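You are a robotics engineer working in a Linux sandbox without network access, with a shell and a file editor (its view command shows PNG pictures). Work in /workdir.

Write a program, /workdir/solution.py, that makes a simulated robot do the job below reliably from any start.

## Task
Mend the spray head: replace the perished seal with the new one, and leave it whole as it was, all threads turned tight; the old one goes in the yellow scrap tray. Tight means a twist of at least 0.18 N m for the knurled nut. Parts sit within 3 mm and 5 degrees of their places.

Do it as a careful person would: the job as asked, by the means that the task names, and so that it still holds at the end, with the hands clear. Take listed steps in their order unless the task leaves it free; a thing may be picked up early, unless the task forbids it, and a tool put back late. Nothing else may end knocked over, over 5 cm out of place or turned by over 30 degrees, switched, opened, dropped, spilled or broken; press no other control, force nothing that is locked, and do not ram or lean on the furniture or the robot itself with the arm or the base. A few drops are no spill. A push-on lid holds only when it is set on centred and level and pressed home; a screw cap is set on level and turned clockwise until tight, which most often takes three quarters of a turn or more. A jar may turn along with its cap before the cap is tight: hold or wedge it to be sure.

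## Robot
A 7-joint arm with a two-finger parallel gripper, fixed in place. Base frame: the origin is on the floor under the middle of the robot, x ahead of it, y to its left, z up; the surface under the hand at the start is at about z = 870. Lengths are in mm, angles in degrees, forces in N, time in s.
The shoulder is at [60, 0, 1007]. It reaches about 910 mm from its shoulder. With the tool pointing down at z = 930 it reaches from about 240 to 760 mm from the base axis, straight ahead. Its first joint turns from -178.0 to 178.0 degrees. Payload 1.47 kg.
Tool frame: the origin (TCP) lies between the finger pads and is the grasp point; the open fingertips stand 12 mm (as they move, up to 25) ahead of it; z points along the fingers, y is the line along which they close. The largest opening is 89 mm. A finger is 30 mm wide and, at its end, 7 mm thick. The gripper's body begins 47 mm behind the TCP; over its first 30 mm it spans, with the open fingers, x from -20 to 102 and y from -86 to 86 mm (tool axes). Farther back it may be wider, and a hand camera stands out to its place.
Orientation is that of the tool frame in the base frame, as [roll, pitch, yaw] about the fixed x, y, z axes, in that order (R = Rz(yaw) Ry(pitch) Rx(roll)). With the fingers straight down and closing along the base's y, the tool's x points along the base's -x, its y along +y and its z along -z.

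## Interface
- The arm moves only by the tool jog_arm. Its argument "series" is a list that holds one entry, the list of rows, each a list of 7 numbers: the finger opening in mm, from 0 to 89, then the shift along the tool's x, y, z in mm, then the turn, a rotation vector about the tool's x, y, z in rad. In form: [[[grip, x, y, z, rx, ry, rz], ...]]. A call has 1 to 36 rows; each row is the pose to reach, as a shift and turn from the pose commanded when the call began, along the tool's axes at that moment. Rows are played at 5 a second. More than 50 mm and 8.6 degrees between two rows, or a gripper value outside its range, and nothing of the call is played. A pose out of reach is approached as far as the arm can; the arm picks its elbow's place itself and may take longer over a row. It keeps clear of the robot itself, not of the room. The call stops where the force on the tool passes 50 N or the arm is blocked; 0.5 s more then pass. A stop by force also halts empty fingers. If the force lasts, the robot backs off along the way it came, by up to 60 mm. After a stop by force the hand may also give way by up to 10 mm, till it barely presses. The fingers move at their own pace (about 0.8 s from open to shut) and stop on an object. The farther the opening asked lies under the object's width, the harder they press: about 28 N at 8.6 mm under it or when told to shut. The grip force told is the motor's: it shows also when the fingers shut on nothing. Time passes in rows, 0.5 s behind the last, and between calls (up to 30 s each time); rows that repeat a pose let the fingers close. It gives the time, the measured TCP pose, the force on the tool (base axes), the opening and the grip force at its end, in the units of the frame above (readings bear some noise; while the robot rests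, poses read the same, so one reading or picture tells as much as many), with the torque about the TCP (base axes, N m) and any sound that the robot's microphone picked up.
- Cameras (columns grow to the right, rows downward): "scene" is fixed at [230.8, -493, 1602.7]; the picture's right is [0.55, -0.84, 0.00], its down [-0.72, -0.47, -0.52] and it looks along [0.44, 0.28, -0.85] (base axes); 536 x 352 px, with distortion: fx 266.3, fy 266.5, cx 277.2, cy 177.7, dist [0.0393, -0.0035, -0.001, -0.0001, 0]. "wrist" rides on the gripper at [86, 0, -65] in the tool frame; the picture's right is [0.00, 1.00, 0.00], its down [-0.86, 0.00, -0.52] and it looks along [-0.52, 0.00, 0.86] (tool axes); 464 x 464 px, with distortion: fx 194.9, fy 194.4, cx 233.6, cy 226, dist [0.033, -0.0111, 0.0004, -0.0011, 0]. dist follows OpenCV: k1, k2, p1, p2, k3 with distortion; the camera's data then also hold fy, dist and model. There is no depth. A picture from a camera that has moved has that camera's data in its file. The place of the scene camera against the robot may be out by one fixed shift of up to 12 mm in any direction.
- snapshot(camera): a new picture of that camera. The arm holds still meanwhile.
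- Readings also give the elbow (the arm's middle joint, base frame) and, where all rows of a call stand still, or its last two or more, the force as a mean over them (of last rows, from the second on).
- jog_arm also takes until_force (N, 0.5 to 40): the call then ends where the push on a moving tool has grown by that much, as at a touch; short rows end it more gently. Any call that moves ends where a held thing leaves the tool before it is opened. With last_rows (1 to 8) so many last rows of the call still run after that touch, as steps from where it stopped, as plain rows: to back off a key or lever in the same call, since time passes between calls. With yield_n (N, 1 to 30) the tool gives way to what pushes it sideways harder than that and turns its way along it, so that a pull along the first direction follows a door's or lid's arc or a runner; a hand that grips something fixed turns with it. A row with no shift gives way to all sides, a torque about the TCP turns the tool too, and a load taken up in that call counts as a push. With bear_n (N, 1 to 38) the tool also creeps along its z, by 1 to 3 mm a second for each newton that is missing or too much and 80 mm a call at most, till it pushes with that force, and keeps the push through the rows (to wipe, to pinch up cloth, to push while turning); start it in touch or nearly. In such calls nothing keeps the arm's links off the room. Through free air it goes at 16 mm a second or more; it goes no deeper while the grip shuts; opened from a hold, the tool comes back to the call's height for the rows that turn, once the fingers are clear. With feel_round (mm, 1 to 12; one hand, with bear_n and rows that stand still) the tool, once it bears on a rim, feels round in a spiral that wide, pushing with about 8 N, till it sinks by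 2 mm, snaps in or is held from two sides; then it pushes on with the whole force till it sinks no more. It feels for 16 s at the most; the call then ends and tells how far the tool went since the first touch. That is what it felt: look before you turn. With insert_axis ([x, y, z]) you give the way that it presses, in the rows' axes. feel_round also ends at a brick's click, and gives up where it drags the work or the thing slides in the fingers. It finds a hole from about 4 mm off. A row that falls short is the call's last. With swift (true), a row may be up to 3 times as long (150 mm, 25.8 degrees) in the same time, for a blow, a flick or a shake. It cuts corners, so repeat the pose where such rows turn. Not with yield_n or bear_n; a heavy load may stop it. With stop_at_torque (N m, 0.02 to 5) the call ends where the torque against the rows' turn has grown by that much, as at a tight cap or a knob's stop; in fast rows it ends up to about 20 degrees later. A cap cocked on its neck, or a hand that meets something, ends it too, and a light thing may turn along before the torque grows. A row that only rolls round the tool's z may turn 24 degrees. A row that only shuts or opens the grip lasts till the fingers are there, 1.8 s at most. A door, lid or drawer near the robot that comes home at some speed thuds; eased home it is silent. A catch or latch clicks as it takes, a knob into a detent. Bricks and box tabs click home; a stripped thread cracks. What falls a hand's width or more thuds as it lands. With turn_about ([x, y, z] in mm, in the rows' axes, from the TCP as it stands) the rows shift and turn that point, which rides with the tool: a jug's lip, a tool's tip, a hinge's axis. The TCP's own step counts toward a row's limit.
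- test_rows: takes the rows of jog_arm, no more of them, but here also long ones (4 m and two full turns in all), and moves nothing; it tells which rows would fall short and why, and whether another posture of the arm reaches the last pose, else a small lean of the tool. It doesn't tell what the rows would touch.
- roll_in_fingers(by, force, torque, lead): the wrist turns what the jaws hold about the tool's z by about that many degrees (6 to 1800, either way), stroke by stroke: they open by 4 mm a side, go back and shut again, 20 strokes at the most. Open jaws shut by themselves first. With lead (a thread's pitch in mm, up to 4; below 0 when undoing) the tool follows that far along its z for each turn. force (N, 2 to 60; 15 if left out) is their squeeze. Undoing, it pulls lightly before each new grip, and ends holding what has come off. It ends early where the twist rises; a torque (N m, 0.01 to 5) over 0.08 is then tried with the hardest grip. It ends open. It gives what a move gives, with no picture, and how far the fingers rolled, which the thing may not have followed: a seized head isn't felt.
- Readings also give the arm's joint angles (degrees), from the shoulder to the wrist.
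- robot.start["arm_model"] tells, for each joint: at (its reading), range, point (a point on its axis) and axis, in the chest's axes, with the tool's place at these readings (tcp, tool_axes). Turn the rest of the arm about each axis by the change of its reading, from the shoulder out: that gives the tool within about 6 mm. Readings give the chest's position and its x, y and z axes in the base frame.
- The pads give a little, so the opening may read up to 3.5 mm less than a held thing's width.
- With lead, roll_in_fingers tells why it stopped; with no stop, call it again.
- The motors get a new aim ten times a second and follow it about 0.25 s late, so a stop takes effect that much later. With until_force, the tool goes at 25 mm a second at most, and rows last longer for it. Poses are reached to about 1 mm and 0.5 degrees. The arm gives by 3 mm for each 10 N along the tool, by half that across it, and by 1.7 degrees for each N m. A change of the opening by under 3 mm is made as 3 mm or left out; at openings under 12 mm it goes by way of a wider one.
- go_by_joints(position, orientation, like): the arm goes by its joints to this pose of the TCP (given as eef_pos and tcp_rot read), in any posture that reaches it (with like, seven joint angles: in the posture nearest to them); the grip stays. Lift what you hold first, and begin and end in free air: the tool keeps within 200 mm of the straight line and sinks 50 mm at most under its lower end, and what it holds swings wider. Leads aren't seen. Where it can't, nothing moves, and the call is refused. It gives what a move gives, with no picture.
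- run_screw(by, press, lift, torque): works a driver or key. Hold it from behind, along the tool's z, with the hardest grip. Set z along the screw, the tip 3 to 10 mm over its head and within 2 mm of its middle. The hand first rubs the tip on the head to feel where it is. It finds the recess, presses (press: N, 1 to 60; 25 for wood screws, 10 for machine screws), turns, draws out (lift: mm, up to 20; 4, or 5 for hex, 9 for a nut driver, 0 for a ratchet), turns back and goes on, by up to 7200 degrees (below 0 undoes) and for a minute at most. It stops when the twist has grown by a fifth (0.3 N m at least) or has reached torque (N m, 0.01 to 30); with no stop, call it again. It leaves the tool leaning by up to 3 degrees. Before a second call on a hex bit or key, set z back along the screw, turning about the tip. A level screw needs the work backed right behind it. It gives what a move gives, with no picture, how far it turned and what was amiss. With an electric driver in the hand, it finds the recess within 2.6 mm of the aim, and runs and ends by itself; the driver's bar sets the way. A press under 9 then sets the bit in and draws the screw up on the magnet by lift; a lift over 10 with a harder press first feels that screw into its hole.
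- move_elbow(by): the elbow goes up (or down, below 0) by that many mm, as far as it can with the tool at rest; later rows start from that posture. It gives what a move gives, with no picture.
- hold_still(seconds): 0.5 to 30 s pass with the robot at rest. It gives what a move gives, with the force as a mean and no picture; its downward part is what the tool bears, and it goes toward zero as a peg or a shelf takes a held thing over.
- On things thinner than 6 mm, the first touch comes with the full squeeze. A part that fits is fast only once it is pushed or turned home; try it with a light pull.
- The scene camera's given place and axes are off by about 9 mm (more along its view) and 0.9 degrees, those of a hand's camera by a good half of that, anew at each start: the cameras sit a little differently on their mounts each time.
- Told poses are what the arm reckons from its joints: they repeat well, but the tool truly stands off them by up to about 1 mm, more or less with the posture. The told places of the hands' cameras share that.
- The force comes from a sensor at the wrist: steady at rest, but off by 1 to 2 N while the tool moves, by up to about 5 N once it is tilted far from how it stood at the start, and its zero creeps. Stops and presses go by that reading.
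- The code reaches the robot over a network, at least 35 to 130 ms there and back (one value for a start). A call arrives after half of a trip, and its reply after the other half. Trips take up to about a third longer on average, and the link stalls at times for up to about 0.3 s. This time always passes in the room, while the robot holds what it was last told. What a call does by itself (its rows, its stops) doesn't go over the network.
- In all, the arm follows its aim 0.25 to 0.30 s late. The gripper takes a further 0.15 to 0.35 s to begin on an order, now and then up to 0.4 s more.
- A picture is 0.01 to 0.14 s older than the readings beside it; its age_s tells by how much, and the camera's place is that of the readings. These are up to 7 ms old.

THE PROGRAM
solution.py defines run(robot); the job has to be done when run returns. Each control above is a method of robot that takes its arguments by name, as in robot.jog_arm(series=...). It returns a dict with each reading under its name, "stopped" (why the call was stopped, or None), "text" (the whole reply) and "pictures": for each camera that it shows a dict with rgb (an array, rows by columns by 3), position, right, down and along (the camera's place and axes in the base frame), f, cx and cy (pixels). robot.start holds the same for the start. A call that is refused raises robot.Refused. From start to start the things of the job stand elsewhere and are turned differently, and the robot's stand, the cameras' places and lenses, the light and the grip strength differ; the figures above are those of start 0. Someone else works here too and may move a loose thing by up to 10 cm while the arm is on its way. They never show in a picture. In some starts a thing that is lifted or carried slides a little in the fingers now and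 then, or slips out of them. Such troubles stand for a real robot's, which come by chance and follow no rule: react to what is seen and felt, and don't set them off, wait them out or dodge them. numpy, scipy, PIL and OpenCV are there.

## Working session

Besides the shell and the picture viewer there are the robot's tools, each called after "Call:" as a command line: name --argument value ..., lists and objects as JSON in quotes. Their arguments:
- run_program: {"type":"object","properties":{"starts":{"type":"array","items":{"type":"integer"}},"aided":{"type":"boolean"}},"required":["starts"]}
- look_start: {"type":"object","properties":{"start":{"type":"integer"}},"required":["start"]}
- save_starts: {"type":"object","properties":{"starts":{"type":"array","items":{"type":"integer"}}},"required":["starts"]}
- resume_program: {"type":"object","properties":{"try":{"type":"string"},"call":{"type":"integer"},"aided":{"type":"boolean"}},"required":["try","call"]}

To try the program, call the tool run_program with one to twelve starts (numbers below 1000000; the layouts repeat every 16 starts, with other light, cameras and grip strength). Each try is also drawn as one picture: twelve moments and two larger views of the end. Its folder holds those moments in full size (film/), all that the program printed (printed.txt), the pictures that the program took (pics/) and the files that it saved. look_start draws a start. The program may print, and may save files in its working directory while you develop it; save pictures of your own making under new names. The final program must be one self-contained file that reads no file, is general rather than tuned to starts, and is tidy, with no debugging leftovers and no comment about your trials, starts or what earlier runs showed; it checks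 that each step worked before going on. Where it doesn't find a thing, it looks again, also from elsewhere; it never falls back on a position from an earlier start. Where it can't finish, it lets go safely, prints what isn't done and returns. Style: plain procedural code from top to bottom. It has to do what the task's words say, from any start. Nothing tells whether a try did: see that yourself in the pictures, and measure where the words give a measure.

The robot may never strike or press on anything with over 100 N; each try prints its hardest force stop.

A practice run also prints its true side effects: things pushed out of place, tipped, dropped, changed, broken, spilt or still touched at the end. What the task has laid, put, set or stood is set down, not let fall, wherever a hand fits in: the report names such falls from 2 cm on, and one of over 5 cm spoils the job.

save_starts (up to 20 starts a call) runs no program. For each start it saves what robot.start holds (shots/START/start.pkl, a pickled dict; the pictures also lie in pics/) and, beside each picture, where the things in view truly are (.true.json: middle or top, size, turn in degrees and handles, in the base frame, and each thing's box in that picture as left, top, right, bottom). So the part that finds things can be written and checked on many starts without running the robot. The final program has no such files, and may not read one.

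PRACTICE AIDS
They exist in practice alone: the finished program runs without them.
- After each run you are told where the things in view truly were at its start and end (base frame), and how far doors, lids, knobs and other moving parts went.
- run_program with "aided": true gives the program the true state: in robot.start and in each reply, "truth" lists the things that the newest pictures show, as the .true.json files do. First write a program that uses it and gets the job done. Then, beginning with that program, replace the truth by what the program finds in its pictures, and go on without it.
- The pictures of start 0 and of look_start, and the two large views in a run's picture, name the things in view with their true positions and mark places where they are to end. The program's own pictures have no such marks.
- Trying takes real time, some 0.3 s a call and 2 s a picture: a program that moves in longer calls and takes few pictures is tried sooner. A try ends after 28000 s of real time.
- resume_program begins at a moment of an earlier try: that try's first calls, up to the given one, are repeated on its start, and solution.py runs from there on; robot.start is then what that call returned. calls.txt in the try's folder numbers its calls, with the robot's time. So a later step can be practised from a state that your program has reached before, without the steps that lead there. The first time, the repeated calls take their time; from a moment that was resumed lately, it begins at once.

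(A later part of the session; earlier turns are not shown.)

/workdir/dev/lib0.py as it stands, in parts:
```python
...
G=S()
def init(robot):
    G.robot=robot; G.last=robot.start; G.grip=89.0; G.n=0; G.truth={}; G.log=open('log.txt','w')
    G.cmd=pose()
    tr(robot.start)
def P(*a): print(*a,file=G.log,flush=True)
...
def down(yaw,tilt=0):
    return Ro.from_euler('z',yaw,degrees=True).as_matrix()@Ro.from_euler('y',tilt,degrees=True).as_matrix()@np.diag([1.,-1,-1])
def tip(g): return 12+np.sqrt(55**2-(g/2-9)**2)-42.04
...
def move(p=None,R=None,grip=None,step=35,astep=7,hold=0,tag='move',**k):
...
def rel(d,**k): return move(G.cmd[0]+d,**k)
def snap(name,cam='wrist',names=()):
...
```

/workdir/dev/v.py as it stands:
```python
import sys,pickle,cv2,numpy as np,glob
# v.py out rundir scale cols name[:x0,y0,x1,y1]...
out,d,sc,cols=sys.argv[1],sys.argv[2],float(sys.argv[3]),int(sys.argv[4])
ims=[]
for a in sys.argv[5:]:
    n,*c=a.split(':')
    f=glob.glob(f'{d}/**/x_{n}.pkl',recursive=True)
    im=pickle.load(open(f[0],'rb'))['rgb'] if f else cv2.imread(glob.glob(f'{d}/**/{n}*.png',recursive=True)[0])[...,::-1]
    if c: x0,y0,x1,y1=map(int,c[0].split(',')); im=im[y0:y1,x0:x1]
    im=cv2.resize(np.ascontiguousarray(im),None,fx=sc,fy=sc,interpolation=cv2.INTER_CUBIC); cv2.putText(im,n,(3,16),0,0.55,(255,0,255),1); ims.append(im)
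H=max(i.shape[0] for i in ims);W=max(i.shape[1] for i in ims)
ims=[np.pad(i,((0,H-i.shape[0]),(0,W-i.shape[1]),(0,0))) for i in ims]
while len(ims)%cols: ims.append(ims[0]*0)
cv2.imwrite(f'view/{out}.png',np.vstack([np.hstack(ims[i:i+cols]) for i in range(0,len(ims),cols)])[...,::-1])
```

Call:
resume_program --try "runs/005_start2" --call 61 --aided true

```text
start 2: the program ran to its end; ended at 236 s after 10 calls; force stops 0; side effects: spray nut is still touched; picture: runs/006_start2/film.png
truly, at the start (base frame, mm): spray head middle [563.0, 16.0, 926.0], turned -91.0 degrees; new seal middle [590.0, -88.0, 891.0], turned -90.0 degrees; spray plate middle [563.0, 16.0, 950.0], turned -91.0 degrees; guard ring middle [563.0, 16.0, 955.0], turned -91.0 degrees; knurled nut middle [563.0, 16.0, 968.0], turned -91.0 degrees; yellow scrap tray top [555.0, -165.0, 882.0], turned -90.0 degrees; steel parts dish middle [450.0, -300.0, 891.0], turned -90.0 degrees; scrap tray middle [555.0, -165.0, 887.0], turned -90.0 degrees; urn plug fuse drawer middle [770.0, -270.0, 1115.0], slid to 0.0 (shut 0.0, open 135.0); peeler hose tail drawer middle [770.0, -90.0, 1200.0], slid to 0.0 (shut 0.0, open 135.0); urn control knob drawer middle [770.0, -90.0, 1115.0], slid to -0.0 (shut 0.0, open 135.0); laundry table foot drawer middle [770.0, -270.0, 1030.0], slid to 0.0 (shut 0.0, open 135.0); urn tap aerator drawer middle [770.0, -450.0, 1115.0], slid to 0.0 (shut 0.0, open 135.0); repair board middle [555.0, 0.0, 882.0], turned -90.0 degrees; laundry control knob drawer middle [770.0, -90.0, 1030.0], slid to 0.0 (shut 0.0, open 135.0)
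truly, at the end (base frame, mm): spray head middle [562.0, 17.0, 926.0], turned -90.0 degrees; new seal middle [590.0, -88.0, 891.0], turned -90.0 degrees; spray plate middle [562.0, 17.0, 950.0], turned -89.0 degrees; guard ring middle [562.0, 17.0, 955.0], turned -89.0 degrees; knurled nut middle [562.0, 17.0, 979.0], turned 45.0 degrees; yellow scrap tray top [555.0, -165.0, 882.0], turned -90.0 degrees; repair board middle [555.0, 0.0, 882.0], turned -90.0 degrees; scrap tray middle [555.0, -165.0, 887.0], turned -90.0 degrees; laundry plug fuse drawer middle [770.0, 90.0, 1030.0], slid to -0.0 (shut 0.0, open 135.0); laundry control knob drawer middle [770.0, -90.0, 1030.0], slid to 0.0 (shut 0.0, open 135.0); urn lid knob drawer middle [770.0, 90.0, 1115.0], slid to 0.0 (shut 0.0, open 135.0); urn control knob drawer middle [770.0, -90.0, 1115.0], slid to -0.0 (shut 0.0, open 135.0); peeler control knob drawer middle [770.0, 90.0, 1200.0], slid to 0.0 (shut 0.0, open 135.0); peeler hose tail drawer middle [770.0, -90.0, 1200.0], slid to 0.0 (shut 0.0, open 135.0); laundry sealing ring drawer middle [770.0, 270.0, 1030.0], slid to 0.0 (shut 0.0, open 135.0); laundry table foot drawer middle [770.0, -270.0, 1030.0], slid to 0.0 (shut 0.0, open 135.0)
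truly, parts that move: urn plug fuse drawer slides from 0 (shut) to 135 (open) mm: 0 at the start, 0 to 0 on the way, 0 at the end; peeler hose tail drawer slides from 0 (shut) to 135 (open) mm: 0 at the start, 0 to 0 on the way, 0 at the end; urn control knob drawer slides from 0 (shut) to 135 (open) mm: -0 at the start, -0 to -0 on the way, -0 at the end; laundry table foot drawer slides from 0 (shut) to 135 (open) mm: 0 at the start, 0 to 0 on the way, 0 at the end; urn tap aerator drawer slides from 0 (shut) to 135 (open) mm: 0 at the start, 0 to 0 on the way, 0 at the end; laundry control knob drawer slides from 0 (shut) to 135 (open) mm: 0 at the start, 0 to 0 on the way, 0 at the end; laundry plug fuse drawer slides from 0 (shut) to 135 (open) mm: -0 at the start, -0 to -0 on the way, -0 at the end; urn lid knob drawer slides from 0 (shut) to 135 (open) mm: 0 at the start, 0 to 0 on the way, 0 at the end
```

```bash
cd /workdir; cat $(ls -d runs/* | tail -1)/log.txt
```

```text
move t 72.3 [561.6, 16.1, 991.2] [179.8, 0.3, -159.7] e [-0.4 -0.1 -0.3] [ 0.3 -0.2  0.3] F [0.0, 0.0, 0.1] T [0.0, 0.0, -0.01] g 35.6 0.1 J7 162.1  
      c0 spray head [562.0, 17.0, 926.0] [100.0, 84.0, 96.0] -91.0 0 [878.0, 974.0] 
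      c0 knurled nut [562.0, 17.0, 969.0] [27.0, 27.0, 17.0] -88.0 0 [961.0, 978.0] 
roll_in_fingers  t 83.6 [562.5, 16.5, 992.0] [-179.5, -0.1, 19.9] e [0.5 0.3 0.5] [  0.1  -0.8 179.9] F [0.0, 0.3, -0.2] T [-0.03, -0.01, -0.01] g 39.2 0.0 J7 -17.3  {'mean force': [0.19, 0.11, -0.04], 'fingers rolled': -180.0, 'strokes': 2}
t: 83.6
eef_pos: [562.5, 16.5, 992.0]
tcp_rot: [-179.5, -0.1, 19.9]
ft_force: [0.0, 0.3, -0.2]
mean force: [0.19, 0.11, -0.04]
wrist_torque: [-0.03, -0.01, -0.01]
finger_gap: 39.2
grip_force: 0.0
joint angles: [-12.4, 5.6, 14.8, 106.3, -1.0, 68.3, -17.3]
elbow: [140.1, -4.1, 1294.0]
chest position: [0.0, -0.1, 1007.0]
chest axes: [[1.0, 0.0, 0.0], [0.0, 1.0, 0.0], [0.0, 0.0, 1.0]]
fingers rolled: -180.0
strokes: 2
      c1 spray head [562.0, 17.0, 926.0] [100.0, 84.0, 96.0] -91.0 0 [878.0, 974.0] 
      c1 knurled nut [562.0, 17.0, 970.0] [27.0, 27.0, 17.0] 92.0 0 [961.0, 978.0] 
roll_in_fingers  t 148.0 [562.3, 16.4, 994.1] [-179.3, -0.9, 19.8] e [-0.2 -0.1  2.1] [ 0.5 -0.7 -0.1] F [-0.2, 0.1, 0.0] T [-0.01, -0.04, 0.0] g 39.2 0.2 J7 -18.4  {'mean force': [0.04, -0.04, -0.09], 'fingers rolled': -720.0, 'strokes': 6}
: 0.2
joint angles: [-4.1, 4.8, 5.7, 106.9, 0.5, 67.7, -18.4]
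elbow: [137.0, -0.1, 1294.9]
chest position: [0.0, -0.1, 1007.0]
chest axes: [[1.0, 0.0, 0.0], [0.0, 1.0, 0.0], [0.0, 0.0, 1.0]]
fingers rolled: -720.0
strokes: 6
      c2 spray head [562.0, 17.0, 926.0] [100.0, 84.0, 96.0] -90.0 0 [878.0, 974.0] 
      c2 spray plate [562.0, 17.0, 950.0] [49.0, 49.0, 20.0] -89.0 0 [940.0, 960.0] 
      c2 guard ring [562.0, 17.0, 955.0] [59.0, 59.0, 18.0] -89.0 0 [946.0, 964.0] 
      c2 knurled nut [562.0, 17.0, 972.0] [27.0, 27.0, 17.0] 94.0 0 [963.0, 980.0] 
      c2 laundry sealing ring drawer [770.0, 270.0, 1030.0] None None None None {'handles': [[666.0, 270.0, 1026.0]], 'moves': 'slides', 'axis': [-1.0, 0.0, 0.0], 'now': 0.0, 'shut_open': [0.0, 135.0]}
      c2 urn sealing ring drawer [770.0, 270.0, 1115.0] None None None None {'handles': [[666.0, 270.0, 1110.0]], 'moves': 'slides', 'axis': [-1.0, 0.0, 0.0], 'now': 0.0, 'shut_open': [0.0, 135.0]}
roll_in_fingers  t 213.8 [562.4, 16.3, 995.8] [-179.1, -0.9, 19.8] e [ 0.1 -0.1  1.7] [0.2 0.1 0. ] F [0.1, 0.1, 0.2] T [-0.01, 0.01, 0.01] g 39.2 0.0 J7 -18.8  {'mean force': [0.13, -0.07, -0.16], 'fingers rolled': -720.0, 'strokes': 6}
: 0.0
joint angles: [-1.2, 4.8, 2.7, 106.6, 1.0, 68.1, -18.8]
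elbow: [136.9, 1.3, 1294.9]
chest position: [0.0, -0.1, 1007.0]
chest axes: [[1.0, 0.0, 0.0], [0.0, 1.0, 0.0], [0.0, 0.0, 1.0]]
fingers rolled: -720.0
strokes: 6
      c3 spray head [562.0, 17.0, 926.0] [100.0, 84.0, 96.0] -90.0 0 [878.0, 974.0] 
      c3 spray plate [562.0, 17.0, 950.0] [49.0, 49.0, 20.0] -89.0 0 [940.0, 960.0] 
      c3 guard ring [562.0, 17.0, 955.0] [59.0, 59.0, 18.0] -89.0 0 [946.0, 964.0] 
      c3 knurled nut [562.0, 17.0, 974.0] [27.0, 27.0, 17.0] 95.0 0 [965.0, 982.0] 
      c3 laundry sealing ring drawer [770.0, 270.0, 1030.0] None None None None {'handles': [[666.0, 270.0, 1026.0]], 'moves': 'slides', 'axis': [-1.0, 0.0, 0.0], 'now': 0.0, 'shut_open': [0.0, 135.0]}
      c3 urn sealing ring drawer [770.0, 270.0, 1115.0] None None None None {'handles': [[666.0, 270.0, 1110.0]], 'moves': 'slides', 'axis': [-1.0, 0.0, 0.0], 'now': 0.0, 'shut_open': [0.0, 135.0]}
roll_in_fingers  t 235.9 [561.1, 16.7, 1001.2] [179.2, -0.4, 149.9] e [-1.3  0.4  5.4] [ -0.8  -2.1 130.1] F [0.0, 0.1, -0.5] T [-0.01, -0.02, 0.0] g 26.0 28.0 J7 -148.3 it has come off its thread and is still held {'fingers rolled': -310.0, 'strokes': 3}
: 28.0
joint angles: [-5.1, 4.9, 6.8, 105.5, 0.4, 69.6, -148.3]
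elbow: [137.0, -1.0, 1294.0]
chest position: [0.0, -0.1, 1007.0]
chest axes: [[1.0, 0.0, 0.0], [0.0, 1.0, 0.0], [0.0, 0.0, 1.0]]
fingers rolled: -310.0
strokes: 3
stopped: it has come off its thread and is still held
      c4 spray head [562.0, 17.0, 926.0] [100.0, 84.0, 96.0] -90.0 0 [878.0, 974.0] 
      c4 spray plate [562.0, 17.0, 950.0] [49.0, 49.0, 20.0] -89.0 0 [940.0, 960.0] 
      c4 guard ring [562.0, 17.0, 955.0] [59.0, 59.0, 18.0] -89.0 0 [946.0, 964.0] 
      c4 knurled nut [562.0, 17.0, 979.0] [27.0, 27.0, 17.0] 45.0 3 [970.0, 989.0] 
      c4 laundry sealing ring drawer [770.0, 270.0, 1030.0] None None None None {'handles': [[666.0, 270.0, 1026.0]], 'moves': 'slides', 'axis': [-1.0, 0.0, 0.0], 'now': 0.0, 'shut_open': [0.0, 135.0]}
      c4 urn sealing ring drawer [770.0, 270.0, 1115.0] None None None None {'handles': [[666.0, 270.0, 1110.0]], 'moves': 'slides', 'axis': [-1.0, 0.0, 0.0], 'now': 0.0, 'shut_open': [0.0, 135.0]}
```

```bash
cd /workdir; cat >> dev/lib0.py <<'E'
def zt(z,g): return z+tip(g)
def putdown(xy,z,R,op,tag):
    move([*xy,1040],R); move([*xy,z+5],R)
    rel([0,0,-12],step=1,until_force=3,tag='touch '+tag)
    move(grip=op,tag='open'); rel([0,0,30])
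E
cat > dev/e4.py <<'E'
def run(robot):
    init(robot)
    G.grip=0
    N=['nut','head','plate','guard','seal ','shed','diff','screen','filter','disc']
    h=np.array([562,16.3])
    R=down(200)
    rel([0,0,30],step=5)
    move(R=R,astep=20)
    putdown([420,90],zt(875,27),R,45,'nut')
    snap('d0',names=N)
    move([420,90,1040]); move([*h,1040],grip=75)
    move([*h,1000]); r=snap('d1',names=N)
    move([*h,zt(949,59)],step=10); move(grip=56,tag='shut')
    for i in range(5): rel([0,0,2],tag='pull')
    rel([0,0,40],step=10); r=snap('d2',names=N)
    putdown([420,10],zt(873,59),R,75,'ring')
    snap('d3',names=N)
    move([420,10,1040]); move([*h,1040],grip=65)
    move([*h,1000]); r=snap('d4',names=N)
    move([*h,zt(946,49)],step=10); move(grip=46,tag='shut')
    for i in range(5): rel([0,0,2],tag='pull')
    rel([0,0,40],step=10); r=snap('d5',names=N)
    putdown([420,-70],zt(876,49),R,65,'plate')
    snap('d6',names=N)
    move([420,-70,1040]); move([*h,1040],grip=89)
    move([*h,985]); r=snap('d7',names=N)
    P([t['name'] for t in r['truth']])
    move([h[0]-30,h[1],960],down(180,35)); snap('d8',names=[''])
    move([*h,1040],R)
E
cat dev/lib0.py dev/e4.py > solution.py; tail -2 runs/006_start2/calls.txt | cut -c1-200
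```

```text
70 235.9 s roll_in_fingers
71 236.0 s snapshot
```

Call:
resume_program --try "runs/006_start2" --call 71 --aided true

```text
start 2: the program ran to its end; ended at 299 s after 53 calls; force stops 0; side effects: none; picture: runs/007_start2/film.png
truly, at the start (base frame, mm): spray head middle [563.0, 16.0, 926.0], turned -91.0 degrees; new seal middle [590.0, -88.0, 891.0], turned -90.0 degrees; spray plate middle [563.0, 16.0, 950.0], turned -91.0 degrees; guard ring middle [563.0, 16.0, 955.0], turned -91.0 degrees; knurled nut middle [563.0, 16.0, 968.0], turned -91.0 degrees; yellow scrap tray top [555.0, -165.0, 882.0], turned -90.0 degrees; steel parts dish middle [450.0, -300.0, 891.0], turned -90.0 degrees; scrap tray middle [555.0, -165.0, 887.0], turned -90.0 degrees; urn plug fuse drawer middle [770.0, -270.0, 1115.0], slid to 0.0 (shut 0.0, open 135.0); peeler hose tail drawer middle [770.0, -90.0, 1200.0], slid to 0.0 (shut 0.0, open 135.0); urn control knob drawer middle [770.0, -90.0, 1115.0], slid to -0.0 (shut 0.0, open 135.0); laundry table foot drawer middle [770.0, -270.0, 1030.0], slid to 0.0 (shut 0.0, open 135.0); urn tap aerator drawer middle [770.0, -450.0, 1115.0], slid to 0.0 (shut 0.0, open 135.0); repair board middle [555.0, 0.0, 882.0], turned -90.0 degrees; laundry control knob drawer middle [770.0, -90.0, 1030.0], slid to 0.0 (shut 0.0, open 135.0)
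truly, at the end (base frame, mm): spray head middle [562.0, 17.0, 926.0], turned -90.0 degrees; new seal middle [590.0, -88.0, 891.0], turned -90.0 degrees; swirl disc middle [562.0, 17.0, 952.0], turned -89.0 degrees; spray plate middle [421.0, -71.0, 880.0], turned -89.0 degrees; guard ring middle [421.0, 9.0, 879.0], turned -89.0 degrees; knurled nut middle [421.0, 90.0, 878.0], turned 95.0 degrees; yellow scrap tray top [555.0, -165.0, 882.0], turned -90.0 degrees; repair board middle [555.0, 0.0, 882.0], turned -90.0 degrees; laundry plug fuse drawer middle [770.0, 90.0, 1030.0], slid to -0.0 (shut 0.0, open 135.0); urn lid knob drawer middle [770.0, 90.0, 1115.0], slid to 0.0 (shut 0.0, open 135.0); laundry control knob drawer middle [770.0, -90.0, 1030.0], slid to 0.0 (shut 0.0, open 135.0); scrap tray middle [555.0, -165.0, 887.0], turned -90.0 degrees; urn control knob drawer middle [770.0, -90.0, 1115.0], slid to -0.0 (shut 0.0, open 135.0); peeler hose tail drawer middle [770.0, -90.0, 1200.0], slid to 0.0 (shut 0.0, open 135.0); laundry sealing ring drawer middle [770.0, 270.0, 1030.0], slid to 0.0 (shut 0.0, open 135.0); sink sealing ring drawer middle [770.0, 90.0, 1285.0], slid to -0.0 (shut 0.0, open 135.0)
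truly, parts that move: urn plug fuse drawer slides from 0 (shut) to 135 (open) mm: 0 at the start, 0 to 0 on the way, 0 at the end; peeler hose tail drawer slides from 0 (shut) to 135 (open) mm: 0 at the start, 0 to 0 on the way, 0 at the end; urn control knob drawer slides from 0 (shut) to 135 (open) mm: -0 at the start, -0 to -0 on the way, -0 at the end; laundry table foot drawer slides from 0 (shut) to 135 (open) mm: 0 at the start, 0 to 0 on the way, 0 at the end; urn tap aerator drawer slides from 0 (shut) to 135 (open) mm: 0 at the start, 0 to 0 on the way, 0 at the end; laundry control knob drawer slides from 0 (shut) to 135 (open) mm: 0 at the start, 0 to 0 on the way, 0 at the end; laundry plug fuse drawer slides from 0 (shut) to 135 (open) mm: -0 at the start, -0 to -0 on the way, -0 at the end; urn lid knob drawer slides from 0 (shut) to 135 (open) mm: 0 at the start, 0 to 0 on the way, 0 at the end
```

```bash
cd /workdir; D=$(ls -d runs/* | tail -1); grep -v drawer $D/log.txt | grep -v '^move' | cut -c1-200; python3 dev/v.py a $D 2.4 3 d{0..8}:130,170,340,380
```

```text
touch nut t 246.0 [419.9, 89.7, 901.4] [179.9, 0.1, -159.9] e [-0.1 -0.3  8.6] [ 0.1 -0.1  0.1] F [-0.1, 0.1, 0.4] T [-0.01, 0.0, 0.0] g 26.0 28.3 J7 -137.9 stopped in row 6: the force on the tool cha
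open t 247.2 [419.9, 89.7, 901.4] [179.9, 0.2, -159.9] e [-0.1 -0.3 -0. ] [ 0.2 -0.2  0.1] F [-0.1, -0.3, 0.0] T [0.05, -0.02, 0.0] g 45.1 0.2 J7 -137.9  {'mean force': [-0.08, 0.05, 0.12]}
      d0 spray head [562.0, 17.0, 926.0] [100.0, 84.0, 96.0] -90.0 0 [878.0, 974.0] 
      d0 spray plate [562.0, 17.0, 950.0] [49.0, 49.0, 20.0] -89.0 0 [940.0, 960.0] 
      d0 guard ring [562.0, 17.0, 955.0] [59.0, 59.0, 18.0] -89.0 0 [946.0, 964.0] 
      d0 knurled nut [421.0, 90.0, 878.0] [27.0, 27.0, 17.0] 95.0 0 [870.0, 887.0] 
      d0 spray head leaflet [552.0, 451.0, 1003.0] [420.0, 193.0, 265.0] -90.0 0 [870.0, 1135.0] 
      d1 spray head [562.0, 17.0, 926.0] [100.0, 84.0, 96.0] -90.0 0 [878.0, 974.0] 
      d1 spray plate [562.0, 17.0, 950.0] [49.0, 49.0, 20.0] -89.0 0 [940.0, 960.0] 
      d1 guard ring [562.0, 17.0, 955.0] [59.0, 59.0, 18.0] -89.0 0 [946.0, 964.0] 
      d1 knurled nut [421.0, 90.0, 878.0] [27.0, 27.0, 17.0] 95.0 0 [870.0, 887.0] 
shut t 255.5 [561.8, 15.8, 970.1] [179.9, 0.2, -159.9] e [-0.2 -0.5  0.1] [ 0.2 -0.2  0.1] F [-0.3, 0.2, 0.0] T [-0.01, -0.04, 0.01] g 58.8 8.8 J7 -157.4  {'mean force': [-0.08, 0.13, 0.01]}
pull t 256.4 [561.5, 15.8, 972.1] [179.9, 0.2, -159.9] e [-0.5 -0.5  0.1] [ 0.2 -0.2  0.1] F [-0.2, 0.2, 0.0] T [-0.03, -0.02, 0.01] g 58.8 8.4 J7 -157.4  
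pull t 257.2 [561.8, 15.7, 974.2] [179.9, 0.2, -159.9] e [-0.2 -0.6  0.2] [ 0.2 -0.2  0.1] F [-0.1, 0.1, -0.4] T [-0.01, -0.02, 0.0] g 58.8 8.6 J7 -157.5  
pull t 258.0 [561.7, 15.9, 975.9] [179.9, 0.2, -159.9] e [-0.3 -0.4 -0.1] [ 0.2 -0.2  0.1] F [0.1, -0.2, -0.5] T [0.03, 0.01, 0.0] g 58.8 8.3 J7 -157.6  
pull t 258.8 [561.9, 15.8, 978.1] [179.9, 0.2, -159.9] e [-0.1 -0.5  0.1] [ 0.2 -0.2  0.1] F [0.0, 0.0, -0.3] T [0.0, 0.0, 0.0] g 58.8 8.0 J7 -157.6  
pull t 259.6 [561.8, 15.8, 980.0] [179.9, 0.2, -159.9] e [-0.2 -0.5  0. ] [ 0.2 -0.2  0.1] F [0.1, -0.2, -0.1] T [0.04, 0.01, 0.0] g 58.8 8.7 J7 -157.7  
      d2 spray head [562.0, 17.0, 926.0] [100.0, 84.0, 96.0] -90.0 0 [878.0, 974.0] 
      d2 spray plate [562.0, 16.0, 950.0] [49.0, 49.0, 20.0] -89.0 0 [940.0, 960.0] 
      d2 guard ring [562.0, 16.0, 1005.0] [59.0, 59.0, 18.0] -89.0 1 [995.0, 1015.0] 
      d2 knurled nut [421.0, 90.0, 878.0] [27.0, 27.0, 17.0] 95.0 0 [870.0, 887.0] 
touch ring t 266.3 [420.2, 9.4, 894.4] [179.9, 0.2, -159.9] e [ 0.2 -0.6  7.4] [ 0.2 -0.2  0.1] F [-0.2, 0.0, 0.4] T [0.02, -0.01, 0.0] g 58.8 8.1 J7 -148.0 stopped in row 6: the force on the tool cha
open t 267.7 [420.2, 9.4, 894.4] [179.9, 0.2, -159.9] e [ 0.2 -0.6  0. ] [ 0.2 -0.2  0.1] F [0.0, 0.0, 0.2] T [0.01, 0.0, 0.0] g 74.5 0.0 J7 -148.0  {'mean force': [-0.04, 0.07, 0.13]}
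      d3 spray head [562.0, 17.0, 926.0] [100.0, 84.0, 96.0] -90.0 0 [878.0, 974.0] 
      d3 spray plate [562.0, 16.0, 950.0] [49.0, 49.0, 20.0] -89.0 0 [940.0, 960.0] 
      d3 guard ring [421.0, 9.0, 879.0] [59.0, 59.0, 18.0] -89.0 0 [870.0, 888.0] 
      d3 knurled nut [421.0, 90.0, 878.0] [27.0, 27.0, 17.0] 95.0 0 [870.0, 887.0] 
      d4 spray head [562.0, 17.0, 926.0] [100.0, 84.0, 96.0] -90.0 0 [878.0, 974.0] 
      d4 spray plate [562.0, 16.0, 950.0] [49.0, 49.0, 20.0] -89.0 0 [940.0, 960.0] 
      d4 guard ring [421.0, 9.0, 879.0] [59.0, 59.0, 18.0] -89.0 0 [870.0, 888.0] 
      d4 knurled nut [421.0, 90.0, 878.0] [27.0, 27.0, 17.0] 95.0 0 [870.0, 887.0] 
shut t 276.2 [562.0, 16.3, 968.9] [179.9, 0.2, -159.9] e [0.  0.  0.2] [ 0.2 -0.2  0.1] F [-0.1, 0.0, 0.0] T [-0.01, -0.03, 0.01] g 48.7 16.3 J7 -157.6  {'mean force': [-0.1, 0.09, 0.23]}
pull t 277.0 [561.9, 16.2, 970.7] [179.9, 0.2, -159.9] e [-0.1 -0.1 -0. ] [ 0.2 -0.2  0.1] F [-0.2, -0.1, -0.6] T [0.01, -0.03, 0.01] g 48.7 16.5 J7 -157.7  
pull t 277.9 [562.2, 16.2, 972.8] [179.9, 0.2, -159.9] e [ 0.2 -0.1  0.1] [ 0.2 -0.2  0.1] F [-0.2, 0.1, -0.7] T [-0.01, -0.04, 0.01] g 48.7 16.4 J7 -157.8  
pull t 278.7 [562.1, 16.3, 974.6] [179.9, 0.2, -159.9] e [ 0.1  0.  -0.1] [ 0.2 -0.2  0.1] F [-0.2, -0.1, -0.4] T [0.02, -0.04, 0.01] g 48.7 16.0 J7 -157.8  
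pull t 279.5 [562.0, 16.2, 976.3] [179.9, 0.2, -159.9] e [ 0.  -0.1 -0.4] [ 0.2 -0.2  0.1] F [0.2, 0.0, -0.5] T [0.0, 0.02, 0.0] g 48.7 16.9 J7 -157.9  
pull t 280.3 [562.3, 16.2, 978.4] [179.9, 0.2, -159.9] e [ 0.3 -0.1 -0.3] [ 0.2 -0.2  0.1] F [0.2, -0.1, -0.3] T [0.02, 0.03, 0.01] g 48.7 16.8 J7 -158.0  
      d5 spray head [562.0, 17.0, 926.0] [100.0, 84.0, 96.0] -90.0 0 [878.0, 974.0] 
      d5 swirl disc [562.0, 17.0, 952.0] [39.0, 39.0, 8.0] -89.0 0 [948.0, 956.0] 
      d5 spray plate [562.0, 17.0, 1000.0] [49.0, 49.0, 20.0] -89.0 1 [990.0, 1010.0] 
      d5 guard ring [421.0, 9.0, 879.0] [59.0, 59.0, 18.0] -89.0 0 [870.0, 888.0] 
      d5 knurled nut [421.0, 90.0, 878.0] [27.0, 27.0, 17.0] 95.0 0 [870.0, 887.0] 
      d5 perished seal [562.0, 17.0, 944.0] [34.0, 34.0, 8.0] -90.0 0 [940.0, 948.0] 
touch plate t 286.8 [420.8, -70.6, 899.0] [179.9, 0.2, -159.9] e [ 0.8 -0.6  7.3] [ 0.2 -0.2  0.1] F [-0.2, 0.3, 0.1] T [-0.03, -0.01, 0.0] g 48.7 16.7 J7 -159.3 stopped in row 7: the force on the too
open t 288.3 [420.9, -70.6, 899.0] [179.9, 0.2, -159.9] e [ 0.9 -0.6 -0. ] [ 0.2 -0.2  0.1] F [0.1, -0.1, -0.1] T [0.01, 0.01, 0.0] g 65.2 0.0 J7 -159.3  {'mean force': [-0.01, 0.09, -0.08]}
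      d6 spray head [562.0, 17.0, 926.0] [100.0, 84.0, 96.0] -90.0 0 [878.0, 974.0] 
      d6 spray plate [421.0, -71.0, 880.0] [49.0, 49.0, 20.0] -89.0 0 [870.0, 889.0] 
      d6 guard ring [421.0, 9.0, 879.0] [59.0, 59.0, 18.0] -89.0 0 [870.0, 888.0] 
      d6 knurled nut [421.0, 90.0, 878.0] [27.0, 27.0, 17.0] 95.0 0 [870.0, 887.0] 
      d7 spray head [562.0, 17.0, 926.0] [100.0, 84.0, 96.0] -90.0 0 [878.0, 974.0] 
      d7 swirl disc [562.0, 17.0, 952.0] [39.0, 39.0, 8.0] -89.0 0 [948.0, 956.0] 
      d7 spray plate [421.0, -71.0, 880.0] [49.0, 49.0, 20.0] -89.0 0 [870.0, 889.0] 
      d7 guard ring [421.0, 9.0, 879.0] [59.0, 59.0, 18.0] -89.0 0 [870.0, 888.0] 
      d7 knurled nut [421.0, 90.0, 878.0] [27.0, 27.0, 17.0] 95.0 0 [870.0, 887.0] 
      d7 perished seal [562.0, 17.0, 944.0] [34.0, 34.0, 8.0] -90.0 0 [940.0, 948.0] 
      d8 spray head [562.0, 17.0, 926.0] [100.0, 84.0, 96.0] -90.0 0 [878.0, 974.0] 
      d8 new seal [590.0, -88.0, 891.0] [34.0, 34.0, 8.0] -90.0 0 [887.0, 895.0] 
      d8 swirl disc [562.0, 17.0, 952.0] [39.0, 39.0, 8.0] -89.0 0 [948.0, 956.0] 
      d8 spray plate [421.0, -71.0, 880.0] [49.0, 49.0, 20.0] -89.0 0 [870.0, 889.0] 
      d8 guard ring [421.0, 9.0, 879.0] [59.0, 59.0, 18.0] -89.0 0 [870.0, 888.0] 
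      d8 knurled nut [421.0, 90.0, 878.0] [27.0, 27.0, 17.0] 95.0 0 [870.0, 887.0] 
      d8 perished seal [562.0, 17.0, 944.0] [34.0, 34.0, 8.0] -90.0 0 [940.0, 948.0] 
      d8 yellow scrap tray None [66.0, 100.0] -90.0 None None {'top': [555.0, -165.0, 882.0]}
      d8 repair board [555.0, 0.0, 882.0] [420.0, 150.0, 24.0] -90.0 0 [870.0, 894.0] 
      d8 scrap tray [555.0, -165.0, 887.0] [75.0, 110.0, 18.0] -90.0 0 [878.0, 896.0] 
      d8 steel parts dish [450.0, -300.0, 891.0] [150.0, 146.0, 42.0] -90.0 0 [870.0, 912.0] 
```

View /workdir/view/a.png

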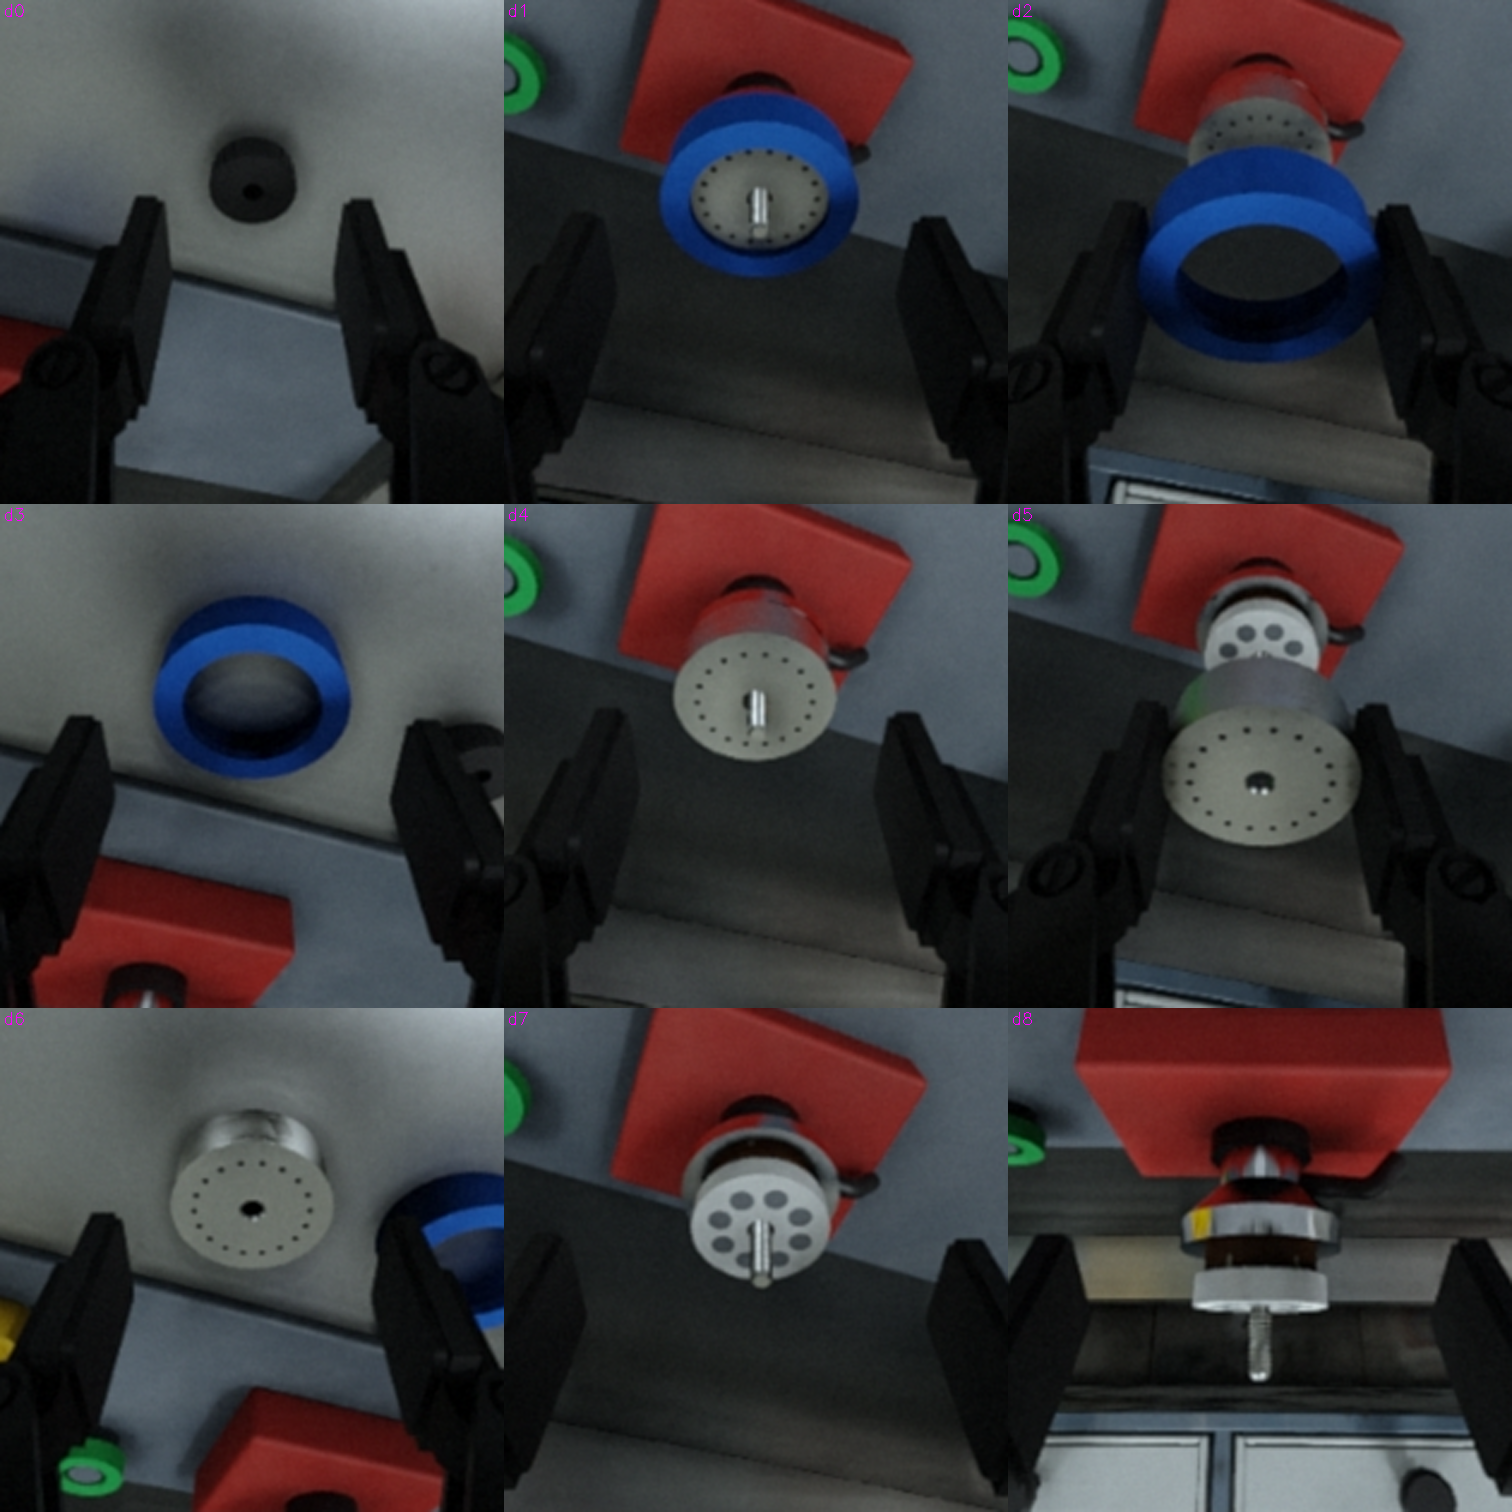

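```bash
cd /workdir; cat > dev/e5.py <<'E'
def pick(xy,z,w,R,tag,sq=3):
    move([*xy,1040],R,grip=w+16); move([*xy,zt(z,w)+15]); move([*xy,zt(z,w)],step=8); move(grip=w-sq,tag='shut '+tag)
    for i in range(2): rel([0,0,2],tag='pull')
    rel([0,0,35],step=10)
def fit(xy,ztop,zend,R,op,tag):
    move([*xy,1040],R); move([*xy,ztop+4],R); snap('pre'+tag,names=[])
    move([*xy,zend-4],step=2,until_force=4,tag=f'fit {tag} want {zend:.1f}')
    move(grip=op,tag='open'); rel([0,0,35])
def run(robot):
    init(robot)
    N=['swirl','seal']
    h=np.array([562,16.4])
    R=down(200)
    pick(h,949.5,39,R,'disc'); snap('e0',names=['swirl'])
    putdown([360,-20],zt(871.5,39),R,55,'disc'); snap('e1',names=['swirl'])
    move([*h,1040]);move([*h,985]); snap('e2',names=['perished'])
    pick(h,941.5,34,R,'old'); snap('e3',names=['perished'])
    putdown([555,-165],zt(883.5,34),R,44,'old'); snap('e4',names=['perished'])
    rel([0,0,100])
    move([*h,1040],grip=89);move([*h,985]); snap('e5')
    move([h[0]-30,h[1],960],down(180,35)); snap('e6')
    move([*h,1040],R)
    pick([590,-88],885,34,R,'new'); snap('e7',names=['new seal'])
    fit(h,zt(972,34),zt(938,34)+3.5,R,50,'new'); snap('e8',names=['new seal'])
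E
cat dev/lib0.py dev/e5.py > solution.py; tail -1 runs/007_start2/calls.txt | cut -c1-200
```

```text
124 298.6 s jog_arm
```

Call:
resume_program --try "runs/007_start2" --call 124 --aided true

```text
start 2: the program ran to its end; ended at 356 s after 53 calls; force stops 0; side effects: none; picture: runs/008_start2/film.png
truly, at the start (base frame, mm): spray head middle [563.0, 16.0, 926.0], turned -91.0 degrees; new seal middle [590.0, -88.0, 891.0], turned -90.0 degrees; spray plate middle [563.0, 16.0, 950.0], turned -91.0 degrees; guard ring middle [563.0, 16.0, 955.0], turned -91.0 degrees; knurled nut middle [563.0, 16.0, 968.0], turned -91.0 degrees; yellow scrap tray top [555.0, -165.0, 882.0], turned -90.0 degrees; steel parts dish middle [450.0, -300.0, 891.0], turned -90.0 degrees; scrap tray middle [555.0, -165.0, 887.0], turned -90.0 degrees; urn plug fuse drawer middle [770.0, -270.0, 1115.0], slid to 0.0 (shut 0.0, open 135.0); peeler hose tail drawer middle [770.0, -90.0, 1200.0], slid to 0.0 (shut 0.0, open 135.0); urn control knob drawer middle [770.0, -90.0, 1115.0], slid to -0.0 (shut 0.0, open 135.0); laundry table foot drawer middle [770.0, -270.0, 1030.0], slid to 0.0 (shut 0.0, open 135.0); urn tap aerator drawer middle [770.0, -450.0, 1115.0], slid to 0.0 (shut 0.0, open 135.0); repair board middle [555.0, 0.0, 882.0], turned -90.0 degrees; laundry control knob drawer middle [770.0, -90.0, 1030.0], slid to 0.0 (shut 0.0, open 135.0)
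truly, at the end (base frame, mm): spray head middle [562.0, 17.0, 926.0], turned -90.0 degrees; new seal middle [558.0, 16.0, 966.0], turned -65.0 degrees; spray plate middle [421.0, -71.0, 880.0], turned -89.0 degrees; guard ring middle [421.0, 9.0, 879.0], turned -89.0 degrees; knurled nut middle [421.0, 90.0, 878.0], turned 95.0 degrees; perished seal middle [551.0, -122.0, 886.0], turned -100.0 degrees; yellow scrap tray top [554.0, -139.0, 882.0], turned -105.0 degrees; repair board middle [555.0, 0.0, 882.0], turned -90.0 degrees; scrap tray middle [554.0, -139.0, 887.0], turned -105.0 degrees; laundry plug fuse drawer middle [770.0, 90.0, 1030.0], slid to -0.0 (shut 0.0, open 135.0); laundry control knob drawer middle [770.0, -90.0, 1030.0], slid to 0.0 (shut 0.0, open 135.0); urn lid knob drawer middle [770.0, 90.0, 1115.0], slid to 0.0 (shut 0.0, open 135.0); urn control knob drawer middle [770.0, -90.0, 1115.0], slid to -0.0 (shut 0.0, open 135.0); peeler hose tail drawer middle [770.0, -90.0, 1200.0], slid to 0.0 (shut 0.0, open 135.0); laundry sealing ring drawer middle [770.0, 270.0, 1030.0], slid to 0.0 (shut 0.0, open 135.0); sink sealing ring drawer middle [770.0, 90.0, 1285.0], slid to -0.0 (shut 0.0, open 135.0)
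truly, parts that move: urn plug fuse drawer slides from 0 (shut) to 135 (open) mm: 0 at the start, 0 to 0 on the way, 0 at the end; peeler hose tail drawer slides from 0 (shut) to 135 (open) mm: 0 at the start, 0 to 0 on the way, 0 at the end; urn control knob drawer slides from 0 (shut) to 135 (open) mm: -0 at the start, -0 to -0 on the way, -0 at the end; laundry table foot drawer slides from 0 (shut) to 135 (open) mm: 0 at the start, 0 to 0 on the way, 0 at the end; urn tap aerator drawer slides from 0 (shut) to 135 (open) mm: 0 at the start, 0 to 0 on the way, 0 at the end; laundry control knob drawer slides from 0 (shut) to 135 (open) mm: 0 at the start, 0 to 0 on the way, 0 at the end; laundry plug fuse drawer slides from 0 (shut) to 135 (open) mm: -0 at the start, -0 to -0 on the way, -0 at the end; urn lid knob drawer slides from 0 (shut) to 135 (open) mm: 0 at the start, 0 to 0 on the way, 0 at the end
```

```bash
cd /workdir; D=$(ls -d runs/* | tail -1); grep -v drawer $D/log.txt | grep -v '^move' | cut -c1-170; python3 dev/v.py a $D 2.2 3 e{0..8}:130,170,340,380; tail -1 $D/calls.txt
```

```text
shut disc t 303.3 [562.1, 16.8, 973.8] [-180.0, 0.1, -159.8] e [0.1 0.4 0.4] [ 0.  -0.1  0.2] F [-0.3, 0.0, -0.1] T [0.0, -0.04, 0.01] g 38.1 18.7 J7 -158.7  {'mean force
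pull t 304.6 [562.0, 16.9, 976.0] [-180.0, 0.1, -159.8] e [0.  0.5 0.6] [ 0.  -0.1  0.2] F [0.0, 0.0, -0.2] T [0.0, 0.0, 0.01] g 38.1 16.3 J7 -158.8  
pull t 305.5 [561.9, 16.9, 978.0] [-180.0, 0.1, -159.8] e [-0.1  0.5  0.6] [ 0.  -0.1  0.2] F [0.1, 0.0, -0.1] T [0.0, 0.01, 0.0] g 38.1 16.3 J7 -158.8  
      e0 swirl disc [562.0, 17.0, 991.0] [39.0, 39.0, 8.0] -88.0 0 [987.0, 995.0] 
touch disc t 312.5 [360.0, -19.4, 895.9] [179.9, 0.1, -159.9] e [0.  0.6 7.5] [ 0.1 -0.1  0.1] F [-0.1, -0.2, 0.3] T [0.03, -0.01, 0.01] g 38.1 16.6 J7 -151.2 stopped in 
open t 313.7 [360.0, -19.4, 895.9] [179.9, 0.1, -159.9] e [0.  0.6 0. ] [ 0.1 -0.1  0.1] F [0.2, 0.0, -0.2] T [-0.01, 0.02, 0.01] g 54.3 0.0 J7 -151.2  {'mean force': [0.
      e1 swirl disc [360.0, -20.0, 874.0] [39.0, 39.0, 8.0] -88.0 0 [870.0, 878.0] 
      e2 perished seal [562.0, 17.0, 944.0] [34.0, 34.0, 8.0] -90.0 0 [940.0, 948.0] 
shut old t 322.0 [561.7, 17.1, 966.1] [179.9, 0.0, -159.9] e [-0.3  0.7  0.2] [0.1 0.  0.1] F [-0.1, -0.4, 0.0] T [0.03, -0.04, 0.01] g 33.3 7.2 J7 -157.7  {'mean force':
pull t 322.9 [561.5, 17.1, 967.0] [179.9, 0.0, -159.9] e [-0.5  0.7 -0.9] [0.1 0.  0.1] F [0.0, -0.1, 0.0] T [0.0, -0.01, 0.01] g 33.3 6.8 J7 -157.8  
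pull t 323.7 [561.6, 17.0, 969.4] [179.9, 0.0, -159.9] e [-0.4  0.6 -0.5] [0.1 0.  0.1] F [0.0, -0.4, -0.2] T [0.05, -0.03, 0.0] g 33.3 7.8 J7 -157.8  
      e3 perished seal [563.0, 18.0, 983.0] [34.0, 34.0, 8.0] -90.0 0 [979.0, 987.0] 
touch old t 330.7 [555.0, -164.3, 907.7] [179.9, 0.0, -159.9] e [0.  0.7 6.8] [0.1 0.  0.1] F [0.0, 0.0, 0.5] T [0.0, -0.01, 0.01] g 33.3 6.8 J7 -172.9 stopped in row 8: 
open t 331.7 [555.0, -164.3, 907.4] [179.9, 0.0, -159.9] e [ 0.   0.7 -0.3] [0.1 0.  0.1] F [0.0, 0.0, -0.5] T [0.01, -0.01, 0.01] g 43.7 0.1 J7 -172.9  {'mean force': [-
      e4 perished seal [555.0, -163.0, 916.0] [34.0, 34.0, 8.0] -90.0 0 [912.0, 920.0] 
shut new t 345.9 [591.0, -88.3, 919.6] [-179.0, 0.3, -160.0] e [ 1.  -0.3 10.2] [-0.8 -0.6 -0. ] F [-0.5, -2.4, 15.9] T [-0.4, 0.08, 0.02] g 32.8 7.1 J7 -165.7  {'mean fo
pull t 346.7 [591.0, -88.2, 919.7] [-179.1, 0.3, -160.0] e [ 1.  -0.2  8.3] [-0.7 -0.6 -0. ] F [0.0, -2.1, 12.9] T [-0.35, 0.07, 0.02] g 32.8 6.7 J7 -165.7  
pull t 347.5 [591.0, -88.2, 919.9] [-179.3, 0.3, -160.0] e [ 1.  -0.2  6.5] [-0.6 -0.5 -0. ] F [0.4, -1.8, 10.1] T [-0.28, 0.04, 0.02] g 32.8 6.6 J7 -165.7  
      e7 new seal [583.0, -90.0, 921.0] [34.0, 34.0, 8.0] -77.0 42 [903.0, 940.0] 
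fit new want 965.9 t 353.5 [562.3, 17.3, 995.0] [180.0, 0.2, -160.0] e [ 0.3  0.9 33.1] [ 0.1 -0.2  0. ] F [0.5, -0.2, 0.8] T [0.01, -0.02, 0.0] g 31.6 1.8 J7 -153.0 stop
open t 354.9 [562.4, 17.0, 995.4] [179.9, 0.0, -160.0] e [0.4 0.6 0.4] [0.1 0.  0. ] F [0.0, 0.1, -0.4] T [0.0, -0.01, 0.0] g 50.1 0.0 J7 -153.1  {'mean force': [0.12, 0.
      e8 new seal [558.0, 16.0, 966.0] [34.0, 34.0, 8.0] -65.0 77 [944.0, 988.0] 
177 355.9 s snapshot
```

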